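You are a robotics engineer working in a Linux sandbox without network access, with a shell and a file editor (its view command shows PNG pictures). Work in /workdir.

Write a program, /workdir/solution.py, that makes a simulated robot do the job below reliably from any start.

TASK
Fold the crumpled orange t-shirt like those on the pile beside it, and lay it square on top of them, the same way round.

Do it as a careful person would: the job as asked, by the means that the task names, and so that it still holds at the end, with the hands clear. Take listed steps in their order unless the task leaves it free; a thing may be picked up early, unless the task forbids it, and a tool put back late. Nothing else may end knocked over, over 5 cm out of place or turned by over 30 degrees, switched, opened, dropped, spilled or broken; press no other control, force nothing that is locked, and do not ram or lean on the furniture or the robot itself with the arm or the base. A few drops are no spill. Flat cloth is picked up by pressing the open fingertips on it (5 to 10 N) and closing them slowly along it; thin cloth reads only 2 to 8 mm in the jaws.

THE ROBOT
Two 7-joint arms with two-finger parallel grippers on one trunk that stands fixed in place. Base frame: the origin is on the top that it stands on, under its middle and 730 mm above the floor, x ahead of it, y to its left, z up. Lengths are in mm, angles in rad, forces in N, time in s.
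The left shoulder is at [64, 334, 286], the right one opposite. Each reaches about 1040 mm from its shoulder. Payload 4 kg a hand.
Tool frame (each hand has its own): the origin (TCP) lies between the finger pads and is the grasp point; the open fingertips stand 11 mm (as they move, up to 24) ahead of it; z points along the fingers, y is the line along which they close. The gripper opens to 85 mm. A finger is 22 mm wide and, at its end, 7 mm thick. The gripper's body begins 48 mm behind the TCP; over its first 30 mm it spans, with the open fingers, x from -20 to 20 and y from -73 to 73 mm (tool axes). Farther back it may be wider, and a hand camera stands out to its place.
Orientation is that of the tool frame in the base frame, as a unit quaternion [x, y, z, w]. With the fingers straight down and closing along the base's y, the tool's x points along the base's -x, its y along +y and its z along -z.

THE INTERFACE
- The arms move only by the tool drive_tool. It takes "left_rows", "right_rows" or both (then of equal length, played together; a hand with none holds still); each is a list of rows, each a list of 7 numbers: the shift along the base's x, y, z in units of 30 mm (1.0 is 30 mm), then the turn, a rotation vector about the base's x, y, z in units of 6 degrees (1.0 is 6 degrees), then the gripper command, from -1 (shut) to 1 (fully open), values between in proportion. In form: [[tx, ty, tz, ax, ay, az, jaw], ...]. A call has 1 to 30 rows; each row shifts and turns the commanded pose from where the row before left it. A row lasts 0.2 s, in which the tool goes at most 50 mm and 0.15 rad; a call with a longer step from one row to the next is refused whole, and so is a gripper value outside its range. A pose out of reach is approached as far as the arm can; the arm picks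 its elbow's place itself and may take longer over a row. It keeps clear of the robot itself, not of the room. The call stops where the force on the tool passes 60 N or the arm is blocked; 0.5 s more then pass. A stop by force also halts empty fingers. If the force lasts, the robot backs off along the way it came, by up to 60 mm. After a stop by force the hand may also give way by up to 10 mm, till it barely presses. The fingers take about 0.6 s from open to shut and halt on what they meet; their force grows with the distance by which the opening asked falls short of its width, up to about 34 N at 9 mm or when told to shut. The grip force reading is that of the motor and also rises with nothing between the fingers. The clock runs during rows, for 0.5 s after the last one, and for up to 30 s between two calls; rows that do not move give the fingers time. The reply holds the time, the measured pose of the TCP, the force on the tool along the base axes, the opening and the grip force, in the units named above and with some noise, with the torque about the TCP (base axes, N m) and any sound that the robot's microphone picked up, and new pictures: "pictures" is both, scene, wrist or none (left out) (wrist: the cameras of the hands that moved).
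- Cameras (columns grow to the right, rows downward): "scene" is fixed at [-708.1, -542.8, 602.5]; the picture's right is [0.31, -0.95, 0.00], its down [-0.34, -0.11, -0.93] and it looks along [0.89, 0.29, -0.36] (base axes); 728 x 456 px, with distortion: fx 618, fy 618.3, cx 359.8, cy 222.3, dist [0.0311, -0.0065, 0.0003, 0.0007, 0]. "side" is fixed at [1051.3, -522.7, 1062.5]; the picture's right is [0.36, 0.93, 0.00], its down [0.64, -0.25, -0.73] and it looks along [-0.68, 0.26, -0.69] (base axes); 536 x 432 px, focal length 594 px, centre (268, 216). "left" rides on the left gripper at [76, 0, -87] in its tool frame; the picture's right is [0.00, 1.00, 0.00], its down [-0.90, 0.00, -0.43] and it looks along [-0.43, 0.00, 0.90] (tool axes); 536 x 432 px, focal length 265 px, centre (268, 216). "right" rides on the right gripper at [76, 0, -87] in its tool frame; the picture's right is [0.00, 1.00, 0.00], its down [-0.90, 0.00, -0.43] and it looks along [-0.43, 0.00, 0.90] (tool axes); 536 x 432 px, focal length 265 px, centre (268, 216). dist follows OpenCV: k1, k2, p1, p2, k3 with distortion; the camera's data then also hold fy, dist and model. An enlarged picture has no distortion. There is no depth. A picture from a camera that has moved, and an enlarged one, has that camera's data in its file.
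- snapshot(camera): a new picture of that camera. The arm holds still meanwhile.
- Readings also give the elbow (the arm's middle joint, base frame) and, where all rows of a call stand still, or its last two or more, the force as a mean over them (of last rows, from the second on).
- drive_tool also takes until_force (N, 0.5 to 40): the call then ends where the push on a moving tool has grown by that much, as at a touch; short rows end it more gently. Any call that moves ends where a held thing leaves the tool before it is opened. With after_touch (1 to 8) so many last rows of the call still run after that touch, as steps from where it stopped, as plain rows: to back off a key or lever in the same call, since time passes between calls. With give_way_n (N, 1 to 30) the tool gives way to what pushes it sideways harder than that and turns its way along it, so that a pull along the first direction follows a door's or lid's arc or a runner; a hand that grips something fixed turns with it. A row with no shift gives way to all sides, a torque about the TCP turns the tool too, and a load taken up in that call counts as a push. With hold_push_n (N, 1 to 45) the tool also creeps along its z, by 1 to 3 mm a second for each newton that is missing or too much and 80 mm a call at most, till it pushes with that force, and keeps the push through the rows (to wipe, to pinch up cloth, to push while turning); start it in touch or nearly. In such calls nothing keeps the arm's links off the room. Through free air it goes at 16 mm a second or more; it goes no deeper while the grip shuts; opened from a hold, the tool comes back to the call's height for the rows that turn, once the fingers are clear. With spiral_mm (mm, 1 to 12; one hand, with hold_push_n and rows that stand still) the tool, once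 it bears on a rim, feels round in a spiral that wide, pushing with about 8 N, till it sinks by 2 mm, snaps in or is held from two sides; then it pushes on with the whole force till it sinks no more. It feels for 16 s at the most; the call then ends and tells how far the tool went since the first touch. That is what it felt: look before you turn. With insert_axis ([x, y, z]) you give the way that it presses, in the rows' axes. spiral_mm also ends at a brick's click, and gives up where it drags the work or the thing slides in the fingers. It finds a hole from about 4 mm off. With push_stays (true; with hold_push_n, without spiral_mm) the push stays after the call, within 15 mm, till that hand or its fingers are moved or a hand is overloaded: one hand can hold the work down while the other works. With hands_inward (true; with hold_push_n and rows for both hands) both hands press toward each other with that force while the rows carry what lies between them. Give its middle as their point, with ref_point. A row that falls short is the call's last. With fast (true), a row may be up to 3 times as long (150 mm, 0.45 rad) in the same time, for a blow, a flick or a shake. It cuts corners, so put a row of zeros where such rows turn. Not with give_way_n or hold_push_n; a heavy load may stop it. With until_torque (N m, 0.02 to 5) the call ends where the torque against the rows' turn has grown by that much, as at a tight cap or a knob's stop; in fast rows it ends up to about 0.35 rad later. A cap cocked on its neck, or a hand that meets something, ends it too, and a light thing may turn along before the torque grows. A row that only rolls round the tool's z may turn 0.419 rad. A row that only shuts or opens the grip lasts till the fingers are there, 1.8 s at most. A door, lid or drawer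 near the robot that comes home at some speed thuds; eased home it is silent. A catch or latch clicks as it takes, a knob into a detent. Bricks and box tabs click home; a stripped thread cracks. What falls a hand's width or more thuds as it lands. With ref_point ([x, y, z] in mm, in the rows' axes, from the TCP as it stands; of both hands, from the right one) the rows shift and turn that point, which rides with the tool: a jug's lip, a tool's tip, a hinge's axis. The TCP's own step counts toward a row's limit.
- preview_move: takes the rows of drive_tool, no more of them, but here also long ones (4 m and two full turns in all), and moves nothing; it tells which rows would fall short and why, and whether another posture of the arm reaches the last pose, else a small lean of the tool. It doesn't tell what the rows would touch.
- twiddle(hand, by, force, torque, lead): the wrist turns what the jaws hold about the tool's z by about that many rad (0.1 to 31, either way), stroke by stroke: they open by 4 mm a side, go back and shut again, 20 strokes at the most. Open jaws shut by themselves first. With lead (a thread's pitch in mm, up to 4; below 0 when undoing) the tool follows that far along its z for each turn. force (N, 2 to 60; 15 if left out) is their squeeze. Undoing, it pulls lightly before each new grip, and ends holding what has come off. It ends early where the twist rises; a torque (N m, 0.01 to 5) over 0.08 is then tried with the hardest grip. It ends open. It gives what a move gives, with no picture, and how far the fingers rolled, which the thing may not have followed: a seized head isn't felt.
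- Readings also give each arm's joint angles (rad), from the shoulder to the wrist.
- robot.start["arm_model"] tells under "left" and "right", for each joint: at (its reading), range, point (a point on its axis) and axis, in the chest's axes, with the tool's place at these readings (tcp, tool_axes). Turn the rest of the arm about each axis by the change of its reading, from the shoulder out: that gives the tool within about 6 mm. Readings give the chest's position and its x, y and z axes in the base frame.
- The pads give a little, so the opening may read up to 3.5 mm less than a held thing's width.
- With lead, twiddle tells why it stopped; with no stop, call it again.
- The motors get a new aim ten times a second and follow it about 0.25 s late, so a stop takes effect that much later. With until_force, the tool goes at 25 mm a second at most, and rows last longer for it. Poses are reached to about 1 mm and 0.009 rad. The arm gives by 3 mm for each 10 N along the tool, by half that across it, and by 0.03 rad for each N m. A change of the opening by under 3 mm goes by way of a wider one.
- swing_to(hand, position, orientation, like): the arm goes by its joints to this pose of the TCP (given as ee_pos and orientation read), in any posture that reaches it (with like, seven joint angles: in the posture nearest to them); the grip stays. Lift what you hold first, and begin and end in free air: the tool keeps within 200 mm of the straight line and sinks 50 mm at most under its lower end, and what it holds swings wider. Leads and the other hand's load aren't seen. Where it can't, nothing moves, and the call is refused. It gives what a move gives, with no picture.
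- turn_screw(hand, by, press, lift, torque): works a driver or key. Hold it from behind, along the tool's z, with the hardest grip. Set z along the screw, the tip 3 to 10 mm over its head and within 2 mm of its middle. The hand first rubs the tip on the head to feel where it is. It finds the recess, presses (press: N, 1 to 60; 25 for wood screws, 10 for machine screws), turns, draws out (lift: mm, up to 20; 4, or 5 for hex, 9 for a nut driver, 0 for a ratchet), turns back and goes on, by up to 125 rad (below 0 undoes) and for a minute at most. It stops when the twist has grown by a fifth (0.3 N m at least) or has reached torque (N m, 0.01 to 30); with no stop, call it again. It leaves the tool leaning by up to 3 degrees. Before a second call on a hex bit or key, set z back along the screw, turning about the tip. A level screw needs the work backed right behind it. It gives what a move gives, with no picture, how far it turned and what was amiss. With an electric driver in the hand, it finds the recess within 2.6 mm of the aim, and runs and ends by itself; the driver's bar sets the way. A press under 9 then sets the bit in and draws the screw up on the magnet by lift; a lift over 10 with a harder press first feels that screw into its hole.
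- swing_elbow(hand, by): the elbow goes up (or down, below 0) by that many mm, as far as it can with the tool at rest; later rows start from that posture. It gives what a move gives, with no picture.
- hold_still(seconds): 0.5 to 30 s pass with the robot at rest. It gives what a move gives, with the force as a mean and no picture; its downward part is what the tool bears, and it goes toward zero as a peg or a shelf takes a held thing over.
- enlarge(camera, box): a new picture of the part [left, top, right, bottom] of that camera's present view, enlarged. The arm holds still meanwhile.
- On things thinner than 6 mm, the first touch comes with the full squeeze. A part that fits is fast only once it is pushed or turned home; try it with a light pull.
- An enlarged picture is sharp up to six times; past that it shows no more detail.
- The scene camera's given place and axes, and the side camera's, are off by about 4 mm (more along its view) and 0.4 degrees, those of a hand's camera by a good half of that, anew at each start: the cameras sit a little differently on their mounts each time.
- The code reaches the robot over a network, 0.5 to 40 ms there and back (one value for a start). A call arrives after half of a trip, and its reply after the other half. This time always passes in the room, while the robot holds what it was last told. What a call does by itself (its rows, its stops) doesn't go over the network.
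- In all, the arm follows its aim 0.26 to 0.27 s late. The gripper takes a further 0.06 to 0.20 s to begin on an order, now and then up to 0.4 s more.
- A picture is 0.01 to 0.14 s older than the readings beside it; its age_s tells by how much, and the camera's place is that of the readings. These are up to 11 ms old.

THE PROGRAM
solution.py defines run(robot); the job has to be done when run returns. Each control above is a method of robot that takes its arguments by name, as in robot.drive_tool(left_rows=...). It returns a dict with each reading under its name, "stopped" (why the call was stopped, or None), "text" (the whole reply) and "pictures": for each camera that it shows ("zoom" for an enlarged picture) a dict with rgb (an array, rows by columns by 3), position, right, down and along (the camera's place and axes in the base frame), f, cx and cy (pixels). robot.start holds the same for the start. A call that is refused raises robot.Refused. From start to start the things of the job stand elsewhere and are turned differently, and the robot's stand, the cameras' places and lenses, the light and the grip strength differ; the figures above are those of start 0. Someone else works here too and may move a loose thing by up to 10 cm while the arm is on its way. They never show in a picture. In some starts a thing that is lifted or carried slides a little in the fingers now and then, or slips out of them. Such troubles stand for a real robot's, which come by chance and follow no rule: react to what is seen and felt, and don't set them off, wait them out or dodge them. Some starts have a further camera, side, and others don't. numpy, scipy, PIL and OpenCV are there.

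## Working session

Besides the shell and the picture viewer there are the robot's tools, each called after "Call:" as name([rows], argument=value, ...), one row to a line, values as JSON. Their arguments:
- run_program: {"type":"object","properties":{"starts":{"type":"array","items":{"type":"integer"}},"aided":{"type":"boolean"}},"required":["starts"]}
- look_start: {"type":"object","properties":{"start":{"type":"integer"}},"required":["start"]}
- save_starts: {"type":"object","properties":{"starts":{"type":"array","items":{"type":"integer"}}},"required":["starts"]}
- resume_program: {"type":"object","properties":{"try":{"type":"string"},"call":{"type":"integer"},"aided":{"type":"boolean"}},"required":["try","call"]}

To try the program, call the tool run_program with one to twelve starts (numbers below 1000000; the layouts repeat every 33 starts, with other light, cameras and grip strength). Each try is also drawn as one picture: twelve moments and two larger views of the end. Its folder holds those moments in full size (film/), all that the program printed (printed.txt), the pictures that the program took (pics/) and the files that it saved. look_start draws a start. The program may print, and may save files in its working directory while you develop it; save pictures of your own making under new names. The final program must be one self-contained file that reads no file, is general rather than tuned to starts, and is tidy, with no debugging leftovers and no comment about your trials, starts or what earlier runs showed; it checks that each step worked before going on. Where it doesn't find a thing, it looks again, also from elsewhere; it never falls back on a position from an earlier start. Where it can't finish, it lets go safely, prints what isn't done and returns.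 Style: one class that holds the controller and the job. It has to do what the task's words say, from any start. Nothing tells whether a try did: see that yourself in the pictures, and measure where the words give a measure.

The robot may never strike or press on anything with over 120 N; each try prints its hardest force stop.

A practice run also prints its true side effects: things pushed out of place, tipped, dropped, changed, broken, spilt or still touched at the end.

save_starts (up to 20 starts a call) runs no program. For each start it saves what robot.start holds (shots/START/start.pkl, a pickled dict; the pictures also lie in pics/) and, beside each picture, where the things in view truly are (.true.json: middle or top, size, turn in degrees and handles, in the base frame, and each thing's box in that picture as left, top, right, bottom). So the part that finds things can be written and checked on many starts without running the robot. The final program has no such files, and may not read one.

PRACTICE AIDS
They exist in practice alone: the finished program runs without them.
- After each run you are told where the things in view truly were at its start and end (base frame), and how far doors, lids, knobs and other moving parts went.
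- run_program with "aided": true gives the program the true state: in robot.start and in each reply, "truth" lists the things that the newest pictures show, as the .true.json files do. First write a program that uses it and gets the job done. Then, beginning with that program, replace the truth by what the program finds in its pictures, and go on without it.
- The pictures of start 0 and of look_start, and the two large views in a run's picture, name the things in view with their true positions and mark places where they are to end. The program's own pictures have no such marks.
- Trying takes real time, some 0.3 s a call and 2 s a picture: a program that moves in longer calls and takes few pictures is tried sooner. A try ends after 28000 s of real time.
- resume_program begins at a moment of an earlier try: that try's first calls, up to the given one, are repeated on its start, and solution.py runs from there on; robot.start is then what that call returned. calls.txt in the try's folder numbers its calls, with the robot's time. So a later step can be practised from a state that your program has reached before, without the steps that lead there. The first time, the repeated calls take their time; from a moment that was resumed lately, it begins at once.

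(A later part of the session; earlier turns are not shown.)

```bash
cd /workdir; cat src/b_sight.py
```

```text
# Places on the flat shirt are (across, along), along toward the collar, from the middle of the folded packet.
PACKET = np.array([107.0, 122.0])
OUTLINE = PACKET * [(1, -1), (1, 1), (-1, 1), (-1, -1), (1, -1)]
WORDS, FOLD = np.array([0.0, -79.0]), -134.0
SHOULDERS = np.array([(225, 20), (150, 69), (56, 114), (28, 102), (0, 98), (-28, 102), (-56, 114), (-150, 69), (-225, 20)], float)
HALVED = np.vstack([[(170, -130), (215, -40)], SHOULDERS[1:-1], [(-215, -40), (-170, -130)]])
# The pairs of holds: a corner of the hem and the far sleeve's tip; both shoulders; both ends of a side's fold.
DIAGONAL_HOLDS = np.array([(140.0, -345.0), (-256.0, -16.0)])
SHOULDER_HOLDS = np.array([(140.0, 57.0), (-140.0, 57.0)])
SIDE_HOLDS = np.array([(106.0, -108.0), (106.0, 75.0)])
# The steps of a pair of hands that lays the cloth down: so far to the right of where its holds are to end,
# so high, and with the fingers tilted so far to the left. Going to and fro folds the hanging end under.
DIAGONAL_STEPS = np.array([(372, 400, 0), (65, 98, 0)], float)
HALVING_STEPS = np.array([(110, 456, 0), (-202, 191, 0), (-10, 85, 0), (-10, 33, 0)], float)
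SIDE_STEPS = np.array([(-50, 410, 0), (-243, 199, 0), (-130, 122, 0.6), (-65, 50, 0.6), (-5, 36, 0.6)])
TRAIL_START, TRAIL_END, TRAIL_TWIST = (0.0, 0.0, 615.0), (0.0, 370.0, 310.0), 2.35
CELL = 2.5


def side_holds(side, holds=SIDE_HOLDS):
    return holds[::side] * (side, 1)


def moments(hands, holds, steps, turn=0.0):
    """For each step, each hand's place in the shirt's frame (across, along, z), its turn and its tilt."""
    angle = bearing(holds[1] - holds[0])
    left = heading(angle + np.pi / 2)
    return [{hand: (*hold - aside * left, z, angle - np.pi / 2 + turn + flip, tilt * left)
             for hand, hold, flip in zip(hands, holds, (np.pi, 0))} for aside, z, tilt in steps]


def grid(centre, reach, cell=CELL):
    steps = np.arange(-reach, reach + cell / 2, cell)
    return np.stack(np.meshgrid(centre[0] + steps, centre[1] + steps, indexing="ij"), -1)


def sample(field, cells, points):
    """The values of a field over a grid at any points; zero outside the grid."""
    index = (points - cells[0, 0]) / (cells[1, 0, 0] - cells[0, 0, 0])
    return ndimage.map_coordinates(np.asarray(field, np.float32), np.moveaxis(index, -1, 0), order=1)


def project(picture, points):
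    """The pixels at which a picture shows these points; far off for points behind the camera."""
    seen = (points - np.asarray(picture["position"])) @ np.array([picture["right"], picture["down"], picture["along"]]).T
    pixels = seen[..., :2] / np.maximum(seen[..., 2:], 1e-3) * picture["f"] + [picture["cx"], picture["cy"]]
    return np.clip(pixels, -1e4, 1e4).astype(np.float32)


def overhead(picture, image, cells, z):
    """An image of a picture's size, drawn on a level grid at height z."""
    return cv2.remap(image, project(picture, np.dstack([cells, np.full(cells.shape[:2], z)])), None, cv2.INTER_LINEAR)


def tints(picture):
    """For each pixel: log red over green, log green over blue, and log green."""
    logs = np.log(cv2.GaussianBlur(np.asarray(picture["rgb"], np.float32), (0, 0), 0.7) + 2)
    return np.dstack([logs[..., 0] - logs[..., 1], logs[..., 1] - logs[..., 2], logs[..., 1]])


def materials(picture):
    """For each pixel, whether it shows orange cloth, bare wood, or something pale like the print."""
    red, yellow, light = np.moveaxis(tints(picture), -1, 0)
    orange = (red > 0.42) & (yellow > 0.3) & (light > 3.0)
    wood = (red <= 0.42) & (red + yellow > 0.26) & (light > 3.9)
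    return np.dstack([orange, wood, (red < 0.36) & (light > 4.5)]).astype(np.float32)


def hidden(picture, centres, radii):
    """The pixels that these spheres cover."""
    mask = np.zeros(picture["rgb"].shape[:2], np.uint8)
    for centre, radius in zip(centres, radii):
        sight = centre - picture["position"]
        if sight @ picture["along"] > radius:
            rim = np.linalg.svd(sight[None])[2][1:]
            ring = centre + radius * heading(np.linspace(0, 2 * np.pi, 14)) @ rim
            cv2.fillConvexPoly(mask, project(picture, ring).astype(np.int32), 1)
    return mask > 0


def biggest(mask):
    labels, count = ndimage.label(mask)
    return labels == 1 + np.argmax(np.bincount(labels.ravel(), minlength=2)[1:]) if count else mask


def rim_points(line, spacing=8.0):
    """Points along a line that runs anticlockwise round a shape, and the outward normal at each."""
    points, normals = [], []
    for a, b in zip(line, line[1:]):
        count = max(1, round(length(b - a) / spacing))
        points.append(blend(a, b, (np.arange(count) + 0.5) / count))
        normals.append(np.tile(heading(bearing(b - a) - np.pi / 2), (count, 1)))
    return np.vstack(points), np.vstack(normals)


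def fit_outline(cells, field, line, angles):
    """The frame in which a line best follows the rim of a field (1 in, -1 out), and how well."""
    points, normals = rim_points(line)
    middle, cell = points.mean(0), cells[1, 0, 0] - cells[0, 0, 0]
    field = np.asarray(field, np.float32)

    def probes(gap):
        return np.vstack([points - gap * normals, points + gap * normals]) - middle

    signs = np.repeat([0.5, -0.5], len(points)) / len(points)
    rough = cv2.GaussianBlur(field, (0, 0), 7 / cell)[::2, ::2]
    half, tries = int(length(probes(11)).max() / cell / 2) + 2, []
    padded = np.pad(rough, half)
    for angle in angles:
        stamp = np.zeros((2 * half + 1, 2 * half + 1), np.float32)
        np.add.at(stamp, tuple(np.round(placed(probes(11), (0, 0, angle)) / cell / 2 + half).astype(int).T), signs)
        _, score, _, (column, row) = cv2.minMaxLoc(cv2.matchTemplate(padded, stamp, cv2.TM_CCORR))
        tries.append((score, *cells[2 * row, 2 * column], angle))
    fine, pairs = cv2.GaussianBlur(field, (0, 0), 3.5 / cell), probes(7)
    first = np.array(max(tries)[1:])
    best = optimize.minimize(lambda guess: -signs @ sample(fine, cells, placed(pairs, guess)), first,
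                             method="Nelder-Mead", options={"initial_simplex": first + np.eye(4, 3) * [5, 5, 0.04], "xatol": 0.01})
    known = sample(np.abs(field), cells, placed(pairs, best.x)).mean()
    return np.array([*placed([-middle], best.x)[0], wrap(best.x[2])]), -best.fun / max(known, 0.75)


def find_print(cells, printed):
    """The shirt's frame by its print, a ring round a dot above a line of words, and how well that shows."""
    radius = length(grid((0, 0), 40))
    rings = ((radius < 11) | (np.abs(radius - 27) < 5)).astype(np.float32)
    rings -= rings.mean()
    match = cv2.filter2D(printed.astype(np.float32), -1, rings) / (rings * rings).sum()
    emblem = cells[match >= 0.9 * match.max()].mean(0)
    words = cells[printed & (np.abs(length(cells - emblem) - 72) < 32)]
    if len(words) < 30:
        return np.array([*emblem, 0]), 0.0
    along = np.linalg.svd(words - words.mean(0), full_matrices=False)[2][1]
    angle = bearing(along * np.sign(along @ (emblem - words.mean(0))))
    return np.array([*placed([-WORDS], (*words.mean(0), angle))[0], angle]), match.max()


def crossing(eyes, points):
    """Where the lines from the eyes through the points come closest."""
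    rays = (points - eyes) / length(points - eyes)[:, None]
    across = np.eye(3) - rays[:, :, None] * rays[:, None]
    return np.linalg.solve(across.sum(0), (across @ eyes[..., None]).sum(0))[:, 0]


def extent(points, across):
    """The least and the greatest 'along' of the points in a narrow band."""
    along = points[np.abs(points[:, 0] - across) < 8, 1]
    return along.min(initial=0), along.max(initial=0)


def tip_hold(points, tip, inset):
    """A place just inside a tip of the cloth, and the direction in which that tip points."""
    outward = bearing(heading(bearing(tip - points.mean(0))) + heading(bearing(tip - points[length(points - tip) < 45].mean(0))))
    return tip - inset * heading(outward), outward


def own_fingers(picture):
    """The pixels in which a hand's camera may show that hand."""
    rows, columns = np.indices(picture["rgb"].shape[:2])
    aside, low = np.abs(columns - picture["cx"]) / picture["f"], (rows - picture["cy"]) / picture["f"]
    return (low > 0.58) | ((low > 0.12) & (aside > 0.33))


def layers(picture, cells, z):
    """Which cells of a level grid at height z show cloth, wood and something pale."""
    return np.moveaxis(overhead(picture, picture["materials"], cells, z) > 0.5, -1, 0)


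def cloth_map(pictures, cells, z):
    """The cells with cloth on them, those that are bare, and those with print."""
    orange, wood, pale = np.stack([layers(picture, cells, z) for picture in pictures], 1)
    cloth = ndimage.binary_opening(orange.any(0) & ~wood.any(0))
    holes = ndimage.binary_fill_holes(ndimage.binary_closing(cloth, iterations=2))
    printed = ndimage.binary_erosion(holes, iterations=3) & (pale & ~orange).any(0)
    return holes, wood.any(0) & ~holes, printed


def table_map(pictures, cells, known=False):
    """The table: the hull of the known cells and of the even, bright wood that reaches out from under the robot."""
    under = (np.abs(cells[..., 0] - 70) < 80) & (np.abs(cells[..., 1]) < 280)
    votes = np.zeros(under.shape)
    for picture in pictures:
        wood, light = layers(picture, cells, 0)[1], overhead(picture, picture["light"], cells, 0)
        sure = wood & (under | ndimage.binary_erosion(votes > 0, iterations=8))
        if sure.sum() > 150:
            bright = light > np.median(light[sure]) - 0.45
            even = ndimage.morphological_gradient(light, 3) < 0.13
            labels = ndimage.label(ndimage.binary_opening(wood & even & bright, iterations=2))[0]
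            top = labels == 1 + np.argmax(np.bincount(labels[sure], minlength=2)[1:])
            votes += ndimage.binary_dilation(top, iterations=2) - 1.5 * (wood & ~bright)
    seen = np.argwhere(biggest(ndimage.binary_opening(votes > 0, iterations=2) | under) | known)
    return cv2.fillConvexPoly(np.zeros(under.shape, np.uint8), cv2.convexHull(seen[:, ::-1].astype(np.int32)), 1) > 0


def depth_inside(mask, cell):
    return cell * (ndimage.distance_transform_edt(mask) - ndimage.distance_transform_edt(~mask))


def covering(polygon, spacing=45.0):
    """Points round a polygon and all over it."""
    inner = grid(polygon.mean(0), 400, spacing).reshape(-1, 2)
    within = [cv2.pointPolygonTest(polygon.astype(np.float32), tuple(point), True) > spacing / 2 for point in inner]
    return np.vstack([polygon, rim_points(np.vstack([polygon, polygon[:1]]), 1.5 * spacing)[0], inner[within]])


def beyond(points, frame, half):
    """How far points lie outside a rectangle."""
    excess = np.abs(local(points, frame)) - half
    return length(np.maximum(excess, 0)) + np.minimum(excess.max(-1), 0)
```

```bash
cd /workdir; cat src/c_motion.py
```

```text
class ShirtFolder:
    """Each step raises a RuntimeError where it does not go as planned; the job then goes on from a new look."""

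    def __init__(self, robot):
        self.robot, self.reply = robot, dict(robot.start)
        self.pose, self.jaw, self.rows = {}, {}, {}
        self.take_bearings()
        self.area, self.table = grid((300, 0), 900, 5.0), None
        self.pile, self.pile_top = None, 60.0
        self.shirt, self.corner, self.known = None, None, None
        self.pictures, self.openings, self.halvings = [], {}, {}

    # ---- moving ----

    def call(self, name, **arguments):
        reply = getattr(self.robot, name)(**arguments)
        self.reply.update(reply)
        return reply

    def measured(self, hand):
        point = np.array(self.reply[hand + "_ee_pos"], float)
        turn = Rotation.from_quat(self.reply[hand + "_orientation"])
        z = turn.apply([0, 0, 1])
        lean = np.arccos(np.clip(-z[2], -1, 1)) * heading(bearing(z))
        x = (Rotation.from_rotvec([-lean[1], lean[0], 0]) * turn).apply([1, 0, 0])
        outward = azimuth(hand, point - HAND_LENGTH * z)
        return np.array([*point, outward + wrap(bearing(x) - outward), *lean])

    def take_bearings(self):
        """Drop the queued rows, and go on from where the hands and the fingers really are."""
        for hand in HANDS:
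            width = min(float(self.reply[hand + "_width"]), 85.0)
            self.pose[hand], self.jaw[hand], self.rows[hand] = self.measured(hand), width * (width > 12), []

    def queue(self, ways, pace=48.0, ramp=1):
        """Add rows that follow the ways at up to pace mm a row, easing in and out over ramp rows."""
        turn = 0.14 if pace < 50 else 0.25
        effort = 1e-6
        for hand, way in ways.items():
            outward = azimuth(hand, way[:, :3] - HAND_LENGTH * tool_axes(way)[2])
            way[1:, 3] = np.clip(way[:, 3], outward - 2.9, outward + 2.9)[1:]
            turns = rotation(way)
            effort = np.maximum.reduce([effort + np.zeros(len(way) - 1), length(np.diff(way[:, :3], axis=0)) / pace,
                                        (turns[1:] * turns[:-1].inv()).magnitude() / turn, np.abs(np.diff(outward)) / 0.25])
        spent = np.concatenate([[0], np.cumsum(effort)])
        for count in itertools.count(1):
            rank = np.arange(1, count + 1)
            speeds = np.minimum(1, np.minimum(rank, rank[::-1]) / (ramp + 1))
            if speeds.sum() >= spent[-1]:
                break
        for mark in np.cumsum(speeds) * spent[-1] / speeds.sum():
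            self.step({hand: np.array([np.interp(mark, spent, part) for part in way.T]) for hand, way in ways.items()})

    def step(self, poses=None):
        """Add one row that ends at these poses; the other hands stand still."""
        for hand in HANDS:
            before, after = self.pose[hand], (poses or {}).get(hand, self.pose[hand])
            turn = (rotation(after) * rotation(before).inv()).as_rotvec(degrees=True)
            self.rows[hand].append([*map(float, (after - before)[:3] / 30), *map(float, turn / 6), self.jaw[hand] / 42.5 - 1])
            self.pose[hand] = after

    def send(self, **options):
        """Play the queued rows, and make sure that the hands got there."""
        rows, self.rows = self.rows, {hand: [] for hand in HANDS}
        count = len(rows["left"])
        for part in np.array_split(np.arange(count), 1 + count // 21) if count else ():
            batch = {hand + "_rows": [rows[hand][index] for index in part] for hand in HANDS}
            steps = np.concatenate(list(batch.values()))
            fast = length(steps[:, :3]).max() > 1.65 or length(steps[:, 3:6]).max() > 1.42
            reply = self.call("drive_tool", **batch, **(options if part[-1] == count - 1 else {}), **({"fast": True} if fast else {}))
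            if reply["stopped"]:
                raise RuntimeError(reply["stopped"])
        if max(length(self.measured(hand)[:3] - self.pose[hand][:3]) for hand in HANDS) > 25:
            raise RuntimeError("an arm fell short of its aim")

    def travel(self, goals, pace=90.0, ramp=1):
        """Queue a way round the robot's own parts; where both hands cannot go at once, they take turns."""
        ends, turns = {**self.pose, **goals}, ORDERS if len(goals) == 2 else ()
        options = [[goals], *([{first: ends[first]}, {second: ends[second]}] for first, second in turns),
                   *([{second: self.aside(second)}, {first: ends[first]}, {second: ends[second]}] for first, second in turns)]
        spare, legs, enough = -np.inf, [], min(0, clearance(self.pose) - 5, clearance(ends) - 5)
        for option in options:
            poses, tried = self.pose, []
            for leg in option:
                tried.append(route(poses, leg, self.pile_top + 70))
                poses = {**poses, **leg}
            spare, legs = max((spare, legs), (min(least for _, least in tried), [ways for ways, _ in tried]), key=lambda plan: plan[0])
            if spare >= enough:
                break
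        if spare < min(-20, clearance(self.pose) - 10):
            raise RuntimeError("there is no free way for the arms")
        for ways in legs:
            self.queue(ways, pace, ramp)

    def shift(self, hands, offset, pace=48.0):
        self.queue({hand: np.array([self.pose[hand], self.pose[hand] + [*offset, 0, 0, 0]]) for hand in hands}, pace, 0)

    def follow(self, hand, points, yaw, pace=48.0, ramp=1):
        """Queue a way along points, on which the hand turns to this yaw."""
        points = np.vstack([self.pose[hand][:3], points])
        points = ndimage.zoom(points, (24 / len(points), 1), order=1)
        way = led(hand, points, self.pose[hand], posed(hand, points[-1, :2], points[-1, 2], yaw), np.linspace(0, 1, len(points)))
        self.queue(cleared(self.pose, {hand: way})[0], pace, ramp)

    def swing(self, hand, pose):
        """Go by the joints to a pose, and arrive with the elbow up; where that is refused, stay."""
        wrist, side = pose[:3] - HAND_LENGTH * tool_axes(pose)[2], -np.sign(SHOULDER[hand][1])
        _, upper, fore = elbow_angles(length(wrist[:2] - SHOULDER[hand][:2]), wrist[2] - SHOULDER[hand][2])
        turn = azimuth(hand, wrist)
        like = [side * turn, np.pi / 2 - upper, 0, upper - fore, 0, fore + np.pi / 2 - length(pose[4:]), side * (pose[3] - turn)]
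        try:
            self.call("swing_to", hand=hand, position=pose[:3].tolist(), orientation=rotation(pose).as_quat().tolist(),
                      like=[float(angle) for angle in like])
        except self.robot.Refused:
            return
        self.pose[hand] = self.measured(hand)

    @staticmethod
    def aside(hand):
        return outlook(hand, 0.25 * np.sign(SHOULDER[hand][1]), 460.0, 0.1, 400.0)
```

```bash
cd /workdir; cat src/d_job.py
```

```text
    # ---- gripping ----

    def pinch(self, grips, opening, others=None):
        """Make sure from above that the cloth is still there, press the open fingertips on it, close them slowly and lift."""
        self.look({hand: grip + 70 * UP for hand, grip in grips.items()}, others)
        self.check_unmoved(grips)
        empty = list(grips)
        for _ in range(3):
            self.jaw.update(dict.fromkeys(empty, opening))
            for height in (55, 35, 12, 0):
                self.step({hand: grip + height * UP for hand, grip in grips.items()})
            for share in np.linspace(0, 1, 9):
                self.jaw.update(dict.fromkeys(empty, opening * (1 - share)))
                self.step({hand: grips[hand] - share * UP + 0.005 * np.cos(8 * np.pi * share) * TWIST for hand in empty})
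            self.send()
            for share in (0.06, 0.2, 0.5, 1):
                self.step({hand: grip + share * TEST_LIFT * UP for hand, grip in grips.items()})
            try:
                self.send()
            except RuntimeError:
                self.take_bearings()
                if all(map(self.holds, grips)):
                    raise
            empty, opening = [hand for hand in grips if not self.holds(hand)], opening + 8
            if not empty:
                return
            self.jaw.update(dict.fromkeys(empty, opening))
            self.queue({hand: np.array([self.pose[hand], grip + TEST_LIFT * UP]) for hand, grip in grips.items()})
        raise RuntimeError("the fingers do not get hold of the cloth")

    def holds(self, hand):
        return self.jaw[hand] == 0 and self.reply[hand + "_width"] > 1.2

    def check_hold(self, *hands):
        if not all(map(self.holds, hands)):
            raise RuntimeError("the cloth slipped out of the fingers")

    def release(self, hands, opening=24.0):
        """Open the fingers and draw the hands back along them."""
        self.step()
        self.jaw.update(dict.fromkeys(hands, opening))
        self.step()
        self.step()
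        back = {hand: [*-60 * tool_axes(self.pose[hand])[2], 0, 0, 0] for hand in hands}
        self.queue({hand: np.array([self.pose[hand], self.pose[hand] + back[hand]]) for hand in hands}, 31.0, 0)

    def drape(self, ways, pace, on_pile=False):
        """Carry the cloth to its site, lay it down leg by leg and let it go. A site on the pile moves with the pile."""
        self.queue({hand: way[:TRANSIT + 1] for hand, way in ways.items()}, 65.0, 2)
        self.send(pictures="wrist")
        self.check_hold(*ways)
        self.pictures = [self.sorted_out(hand) for hand in HANDS]
        shift = self.follow_pile()
        if on_pile and shift.any():
            self.shift(HANDS, (*shift, 0))
            ways, self.shirt = {hand: way + [*shift, 0, 0, 0, 0] for hand, way in ways.items()}, self.shirt + shift
        for way in ways.values():
            way[:, 2] = np.maximum(way[:, 2], self.pile_top + RELEASE_HEIGHT - 3 * np.maximum(self.off_pile(way[:, :2]) - 25, 0))
        for first in range(TRANSIT, len(ways["left"]) - 1, LEG):
            self.queue({hand: way[first:first + LEG + 1] for hand, way in ways.items()}, pace)
            if len(self.rows["left"]) > 10:
                self.send()
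        self.release(HANDS)
        self.send()

    # ---- looking ----

    def look(self, poses, others=None):
        """Take the open hands to these poses and keep their pictures, with the robot itself masked out."""
        self.jaw.update(dict.fromkeys(poses, 85.0))
        self.travel({**(others or {}), **poses})
        self.send(pictures="wrist")
        self.pictures = [self.sorted_out(hand) for hand in poses]
        for hand in HANDS:
            if self.jaw[hand] and self.pose[hand][2] > 250 and abs(self.reply[hand + "_joint angles"][2]) > 0.6:
                self.swing(hand, self.pose[hand])
        return self.pictures

    def sorted_out(self, hand):
        picture = dict(self.reply["pictures"][hand])
        other = arm_shape(OTHER[hand], self.pose[OTHER[hand]])[0]
        robot = own_fingers(picture) | hidden(picture, other, ARM_RADII + 5)
        return {**picture, "materials": materials(picture) * ~robot[..., None], "light": tints(picture)[..., 2].copy()}

    def look_at(self, point, **view):
        hand = min(HANDS, key=lambda hand: abs(length(point - SHOULDER[hand][:2]) - 400))
        return self.look({hand: vantage(hand, point, **view)}, {OTHER[hand]: self.aside(OTHER[hand])})

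    def inside(self, points):
        """How far points lie inside the table's edge."""
        return sample(self.table + 1000, self.area, points) - 1000

    def off_pile(self, points):
        return beyond(points, self.pile, PACKET)

    def shirt_map(self, centre, reach, z=6.0):
        """Cells round a place at height z, the shirt on them, a field (1 on it, -1 off it, 0 unknown) and its print."""
        cells = grid(centre, reach)
        cloth, bare, printed = cloth_map(self.pictures, cells, z)
        if z < self.pile_top:
            for picture, height in itertools.product(self.pictures, np.linspace(z, self.pile_top, 3)):
                eye = np.asarray(picture["position"])
                cloth &= self.off_pile(cells + (eye[:2] - cells) * (height - z) / (eye[2] - z)) > 14
        inside = self.inside(cells)
        cloth = biggest(cloth & (inside > -60))
        field = cloth * 1.0 - (bare & (inside > 0))
        self.known = cells, field, z
        return cells, cloth, field, printed & cloth

    def check_unmoved(self, grips):
        cells, field, z = self.known
        for grip in grips.values():
            near = length(cells - grip[:2]) < 60
            orange, wood, _ = np.any([layers(picture, cells[near][None], z) for picture in self.pictures], 0)[:, 0]
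            agreement = (orange * 1.0 - wood) * field[near]
            if (agreement < 0).sum() > 0.3 * max((agreement != 0).sum(), 300):
                raise RuntimeError("the shirt has been moved")

    def follow_pile(self):
        """Where the last pictures show bare wood in the pile's place, find the pile anew. Tell how far it has gone."""
        cells = grid(self.pile[:2], 300)
        cloth, bare, _ = cloth_map(self.pictures, cells, self.pile_top - 8)
        if bare[np.abs(self.off_pile(cells) + 20) < 10].mean() < 0.12:
            return np.zeros(2)
        frame, _ = fit_outline(cells, cloth * 1.0 - bare, OUTLINE, self.pile[2] + np.array([-0.1, 0, 0.1]))
        shift, self.pile = frame[:2] - self.pile[:2], np.array([*frame[:2], self.pile[2]])
        return shift

    def see_pile(self, place):
        """Look at the print on the pile from two sides, which tells its frame and its height. Tell whether it is there."""
        sightings = []
        for side in (-80, 80):
            hand = min(HANDS, key=lambda hand: abs(length(place - SHOULDER[hand][:2]) - 400))
            picture, = self.look_at(place + side * heading(azimuth(hand, place) + np.pi / 2), z=330.0, ahead=60.0)
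            cells = grid(place, 260)
            cloth, _, printed = cloth_map([picture], cells, self.pile_top)
            frame, match = find_print(cells, printed)
            off = beyond(cells, frame, PACKET)
            if match < 0.25 or cloth[off < -10].mean() < 0.8 or cloth[np.abs(off - 45) < 15].mean() > 0.5:
                return False
            sightings.append((picture["position"], [*placed([WORDS], frame)[0], self.pile_top]))
        *words, self.pile_top = crossing(*np.swapaxes(sightings, 0, 1))
        self.pile = np.array([*placed([-WORDS], (*words, frame[2]))[0], frame[2]])
        return True

    def survey(self):
        """Find the table, the pile and the shirt, looking in more directions until all are seen."""
        seen, cells = [], grid((300, 0), 900, 5.0)
        for hand in HANDS:
            self.swing(hand, outlook(hand, -0.45 * np.sign(SHOULDER[hand][1]), 260.0, 0.5, 500.0))
        for turn, radius, lean in ((-0.45, 260.0, 0.5), (0.45, 300.0, 0.6), (1.2, 240.0, 0.3), (-1.55, 160.0, 0.22)):
            seen += self.look({hand: outlook(hand, turn * np.sign(SHOULDER[hand][1]), radius, lean, 500.0) for hand in HANDS})
            self.table = depth_inside(table_map(seen, self.area), 5.0)
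            cloth, _, printed = cloth_map(seen, cells, 30.0)
            labels, count = ndimage.label(ndimage.binary_opening(cloth & (self.inside(cells) > -150), iterations=5))
            heaps = sorted((labels == label for label in range(1, count + 1)), key=lambda heap: -heap.sum())[:3]
            heaps = [heap for heap in heaps if heap.sum() > 500]
            if len(heaps) > 1 and turn != -0.45:
                break
        for heap in sorted(heaps, key=lambda heap: -(printed & heap).sum()):
            if self.see_pile(cells[heap].mean(0)):
                break
        else:
            raise RuntimeError("the pile is not to be seen")
        self.pictures = seen = seen + self.pictures
        cells, cloth, _, _ = self.shirt_map((300, 0), 900, 15.0)
        if cloth.sum() < 1500:
            raise RuntimeError("the shirt is not to be seen")
        self.shirt = cells[cloth].mean(0)
        seen += self.look_at(self.shirt, ahead=60.0)
        self.table = depth_inside(table_map(seen, self.area, self.off_pile(self.area) < 15), 5.0)
        self.plan()

    # ---- planning ----

    def slack(self, poses):
        """The arms' margins, also to the pile and to whatever may stand beside the table."""
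        found = [margins(poses)]
        for hand, pose in poses.items():
            centres, radii = arm_shape(hand, pose)[0][..., 4:, :], ARM_RADII[4:]
            xy, above = centres[..., :2], centres[..., 2] - radii
            inside = self.inside(xy) - radii
            found += [np.minimum(np.maximum(inside + 40, above - 220), np.maximum(inside + 130, above - 430)),
                      np.maximum(self.off_pile(xy) - radii, 3 * (above - self.pile_top - 8))]
        return np.concatenate(found, -1)

    def strain(self, frames, moment):
        """What it costs the arms to be at this moment in each of the frames; a z of 0 stands for a pinch."""
        poses, costs = {}, 0
        for hand, (across, along, z, turn, tilt) in moment.items():
            xy, tipped = np.moveaxis(placed([(across, along), np.add((across, along), tilt)], frames), 1, 0)
            yaw = facing(hand, xy, frames[:, 2] + turn, 2.6)
            poses[hand] = posed(hand, xy, z, yaw) if z else pinch_pose(hand, xy, yaw)
            costs += (1500 if z else 6000) * length(poses[hand][:, 4:]) ** 2
            costs += lack(xy[:, :1], min(80, self.pile[0] - 200) if z else 80)
            poses[hand][:, 4:] += tipped - xy
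        return costs + lack(self.slack(poses), 40)

    def site(self, cloth, overhang, stages, near):
        """The cost and the best frame for a step with these moments, if possible near another frame.

        cloth: the points that the shirt covers, each of which may pass the edge of the free table by its overhang.
        """
        trunk = trunk_distance(np.dstack([self.area, np.full(self.table.shape, 50)]))
        free = np.minimum.reduce([self.table, np.maximum(self.off_pile(self.area) - 15, -50), trunk]) + 1000

        def best_of(frames):
            room = sample(free, self.area, placed(cloth, frames)) - 1000
            costs = (80 * lack(room + overhang, 0) + 2 * (np.maximum(20 - room, 0) ** 2).sum(-1)) / len(cloth)
            turn = np.abs(wrap(frames[:, 2] - near[2]))
            costs += 400 * turn ** 2 + 20000 * np.maximum(turn - 1.8, 0) ** 2 + 0.004 * length(frames[:, :2] - near[:2]) ** 2
            for moment, count in zip(stages, itertools.chain((4000, 1500), itertools.repeat(700))):
                keep = np.argsort(costs)[:count]
                frames, costs = frames[keep], costs[keep] + self.strain(frames[keep], moment)
            return costs.min(), frames[np.argmin(costs)]

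        origins = self.area[::7, ::7][(self.table[::7, ::7] > -10) & (self.area[::7, ::7, 0] > 40) & (length(self.area[::7, ::7]) < 750)]
        cost, frame = best_of(np.array([(*xy, angle) for xy in origins for angle in np.arange(-np.pi, np.pi, 0.2)]))
        for step in (12.0, 4.0):
            cost, frame = best_of(frame + np.array(list(itertools.product(range(-3, 4), repeat=3))) * step * [1, 1, 0.005])
        return cost, frame

    def plan(self):
        """Choose where on the table each step takes place, from the last one back to the first."""
        def last_cost(option):
            return sum(self.strain(self.pile[None], moment)[0] for moment in moments(*option, SIDE_STEPS[[0, 1, -1]] + self.pile_top * np.array([0, 1, 0])))

        pinch = [(0, 0, 0)]
        lasts = sorted(itertools.product(ORDERS, map(side_holds, SIDES)), key=last_cost)[:2]
        cloth = covering(HALVED)
        overhang = 0.6 * np.maximum(np.abs(cloth[:, 0]) - 135, 0) - 15
        for hands in ORDERS:
            stages = moments(hands, SHOULDER_HOLDS, HALVING_STEPS[[-1, 1, 0]], np.pi / 2)
            sites = [self.site(cloth, overhang, moments(*last, pinch) + stages, self.pile) for last in lasts]
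            self.halvings[hands] = min(((cost + last_cost(last), frame) for (cost, frame), last in zip(sites, lasts)), key=lambda site: site[0])

        cloth = covering(np.vstack([(175, -290), (250, -9), SHOULDERS[1:]]))
        overhang = np.minimum(60, 0.7 * length(cloth - np.clip(cloth, SHOULDER_HOLDS[1], SHOULDER_HOLDS[0])) - 45)
        trail, level = covering(np.array([(0, -10), (70, 50), (80, 300), (0, 380), (-80, 300), (-70, 50)], float)), (0, 0)
        for hem, top in ORDERS:
            sites = []
            for (hands, (later, halving)), side in itertools.product(self.halvings.items(), SIDES):
                stages = (moments(hands, SHOULDER_HOLDS[::side], pinch, np.pi / 2)
                          + moments((hem, top)[::side], side_holds(side, DIAGONAL_HOLDS), DIAGONAL_STEPS[::-1]))
                cost, frame = self.site(cloth * (side, 1), overhang, stages, halving + (0, 0, np.pi * (side < 0)))
                sites.append((later + cost, frame, side))
            cost, diagonal, side = min(sites, key=lambda site: site[0])
            ends = placed(DIAGONAL_HOLDS * (side, 1), diagonal)
            stages = [{hem: (-25, 50, 0, 0, level), top: (*TRAIL_END, 0, level)}, {hem: (25, 50, 0, 0, level)}, {top: (*TRAIL_START, 0, level)}]
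            more, frame = self.site(trail, 0.15 * trail[:, 1] - 40, stages, np.array([*ends[0], bearing(ends[1] - ends[0])]))
            self.openings[top] = cost + more, frame, diagonal, side

    def smoothed(self, ways):
        """The ways of a carry, with the hands' lean and the course of the transit eased."""
        steps = np.arange(len(ways["left"]))
        leans = np.eye(12).reshape(12, 2, 1, 6)[[4, 5, 10, 11]] * NUDGE * np.ones((len(steps), 1))
        shifts = np.eye(2, 6)[:, None, None] * np.sin(np.pi * np.minimum(steps / TRANSIT, 1))[:, None] * np.ones((2, 1, 1))
        return eased(ways, np.concatenate([leans, shifts]), lambda tried: lack(self.slack(tried), 30), np.arange(0.5, 6))

    def carry_cost(self, ways):
        return lack(self.slack(ways), 30).mean() + sum(500 * (way[:, 4:] ** 2).mean() for way in ways.values())

    # ---- the job ----

    def trail_yaw(self, top):
        """The yaw with which a hand lays the trail; it is undone by TRAIL_TWIST on the way to the diagonal."""
        _, trail, diagonal = self.openings[top]
        hem, tip = placed(DIAGONAL_HOLDS, diagonal)
        return grip_yaw(top, trail[:2], trail[2] + TRAIL_TWIST, tip, wrap(bearing(tip - hem) - trail[2]) - TRAIL_TWIST)

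    def pick_up(self, points, level):
        """Take the shirt by a corner that is known, or else by the tip that sticks out most."""
        self.shirt = points.mean(0)
        away = length(points - self.shirt)
        if self.corner is not None:
            away -= 3 * np.maximum(length(points - self.corner) - 60, 0)
        hold, outward = tip_hold(points, points[np.argmax(away)], 16.0)

        def grip(hand):
            yaw = outward + self.trail_yaw(hand) - self.openings[hand][1][2] - TRAIL_TWIST
            return pinch_pose(hand, hold, azimuth(hand, hold) + np.clip(wrap(yaw - azimuth(hand, hold)), -2.75, 2.75), level)

        top = min(HANDS, key=lambda hand: self.openings[hand][0] + 10 * lack(self.slack({hand: grip(hand)}), 25) + 6000 * length(grip(hand)[4:]) ** 2)
        self.corner = None
        self.pinch({top: grip(top)}, 40.0, {OTHER[top]: self.aside(OTHER[top])})

    def spread(self, top):
        """Let the shirt hang from one hand, trail it, take its lowest corner too and lay it down stretched between both."""
        hem, (_, trail, diagonal), yaw = OTHER[top], self.openings[top], self.trail_yaw(top)
        if self.pose[hem][2] < 300 or not self.jaw[hem]:
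            self.release([hem], 40.0)
            self.travel({hem: self.aside(hem)})
        here, (start, end) = self.pose[top][:3], placed([TRAIL_START[:2], TRAIL_END[:2]], trail)
        centre = self.shirt if here[2] < 150 else here[:2]
        self.follow(top, [[*blend(here[:2], centre, 0.6), max(220, here[2])], [*blend(centre, start, 0.4), max(480, here[2])],
                          [*start, TRAIL_START[2]]], yaw, 80.0, 2)
        self.shirt = start
        self.send()
        self.check_hold(top)
        self.step()
        self.follow(top, [[*end, TRAIL_END[2]]], yaw)
        self.look({hem: vantage(hem, placed([(0, 60)], trail)[0], 280.0, 70.0)})
        self.check_hold(top)

        cells, cloth, _, _ = self.shirt_map(placed([(0, 100)], trail)[0], 260)
        if cloth.sum() < 300:
            self.release([top], 40.0)
            raise RuntimeError("the trail is not to be seen")
        points = cells[cloth]
        along = local(points, trail)[:, 1]
        hold, outward = tip_hold(points[along < along.min() + 150], points[np.argmin(along)], 32.0)
        keys = bar_keys(diagonal, DIAGONAL_HOLDS, DIAGONAL_STEPS, 34 + 0.85 * max(along.min() - 45, 0))
        angle, ends = keys[0][3], placed(DIAGONAL_HOLDS, diagonal)
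        turn = wrap(angle - outward - np.pi)
        hem_yaw = grip_yaw(hem, hold, outward, ends[0], turn)
        self.pinch({hem: pinch_pose(hem, hold, hem_yaw)}, 38.0)
        turns = {hem: hem_yaw + turn - angle, top: yaw - TRAIL_TWIST + wrap(angle - trail[2]) - angle}
        self.shirt, self.corner = diagonal[:2], ends[0]
        self.drape(self.smoothed(bar_ways({hem: self.pose[hem], top: self.pose[top]}, keys[:1], keys[1:], turns)), 48.0)

    def refold(self, options, steps, level, turn, opening):
        """Pinch two holds with the hands turned so far from their line, lift the shirt and lay it down by the steps.

        options: the hands, the places where they pinch, which holds of the shirt those are, the frame to lay it in, its cost.
        """
        tries = []
        for (hands, places, holds, frame, cost), flips in itertools.product(options, itertools.product((0, np.pi), repeat=2)):
            keys, angle = bar_keys(frame, holds, steps, 5.0), bearing(places[1] - places[0])
            grips = {hand: pinch_pose(hand, place, facing(hand, place, angle + flip + turn, np.pi), level)
                     for hand, place, flip in zip(hands, places, flips)}
            rise = [*blend(places.mean(0), self.shirt, 0.6), keys[0][2] - 20, angle, keys[0][4], 0]
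            ways = bar_ways({hand: grip + TEST_LIFT * UP for hand, grip in grips.items()}, [rise, keys[0]], keys[1:])
            tries.append((0.05 * self.carry_cost(ways) + 0.2 * (cost + lack(self.slack(grips), 25)), ways, grips, frame))
        tries = [(cost, self.smoothed(ways), grips, frame) for cost, ways, grips, frame in sorted(tries, key=lambda tried: tried[0])[:3]]
        _, ways, grips, frame = min(tries, key=lambda tried: tried[0] + self.carry_cost(tried[1]))
        self.pinch(grips, opening)
        self.shirt, self.corner = frame[:2], None
        self.drape(ways, 30.0, self.off_pile(self.shirt) < 0)

    def halve(self, frame, chest_up, level):
        """Lift the shirt by its shoulders and lay it to and fro, so that its lower half ends under its chest."""
        places = placed(SHOULDER_HOLDS if chest_up else SHOULDER_HOLDS[::-1], frame)
        options = [(hands, places, SHOULDER_HOLDS, site, cost) for hands, (cost, site) in self.halvings.items()]
        self.refold(options, HALVING_STEPS, level, np.pi / 2, 38.0)

    def lay_on_pile(self, frame, points, level):
        """Lift the halved shirt by one side's fold and lay it to and fro on the pile, so that both sides end underneath."""
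        fold, collar = np.mean([extent(points, across) for across in (-60, 60)], 0)
        goal = np.array([*placed([(0, -(fold + collar) / 2)], self.pile)[0], self.pile[2]])
        options = []
        for hands, side in itertools.product(ORDERS, SIDES):
            holds = side_holds(side, SIDE_HOLDS + [(0, extent(points, side * 90)[0] + PACKET[1]), (0, 0)])
            options.append((hands, placed(holds, frame), holds, goal, 0))
        self.refold(options, SIDE_STEPS + (0, self.pile_top, 0), level, 0.0, 44.0)

    def advance(self):
        """See how the shirt lies and take the step that comes next. Tell whether the job is done."""
        for hand in sorted(filter(self.holds, HANDS), key=lambda hand: self.openings[hand][0]):
            self.spread(hand)
            return False
        if not self.openings:
            self.survey()
        else:
            self.look_at(self.shirt, **({"z": 330.0, "ahead": 60.0} if self.off_pile(self.shirt) < 0 else {}))
        level = self.pile_top + 8 if self.off_pile(self.shirt) < 0 else 0.0
        cells, cloth, field, printed = self.shirt_map(self.shirt, 380, level + 6)
        if cloth.sum() < 1500:
            self.openings = {}
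            raise RuntimeError("the shirt is not where it was")
        self.shirt = cells[cloth].mean(0)
        frame, match = find_print(cells, printed)
        points = local(cells[cloth], frame)
        if match > 0.25 and all(abs(extent(points, across)[0] - FOLD) < 24 for across in (-75, 0, 75)):
            if level and self.off_pile(cells[cloth]).max() < 30 and abs(wrap(frame[2] - self.pile[2])) < 0.15:
                return True
            self.lay_on_pile(frame, points, level)
            return False
        frame, score = fit_outline(cells, field, SHOULDERS, np.arange(-np.pi, np.pi, 0.13))
        if score > 0.68:
            self.halve(frame, printed.sum() > 80, level)
        else:
            self.pick_up(cells[cloth], level)
        return False

    def run(self):
        for _ in range(STEPS):
            try:
                if self.advance():
                    return
            except (RuntimeError, self.robot.Refused) as trouble:
                print("Going on from a new look:", trouble)
                self.call("hold_still", seconds=0.5)
                self.take_bearings()
        print("Not done: the shirt does not lie folded and square on the pile.")


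STEPS = 14
```

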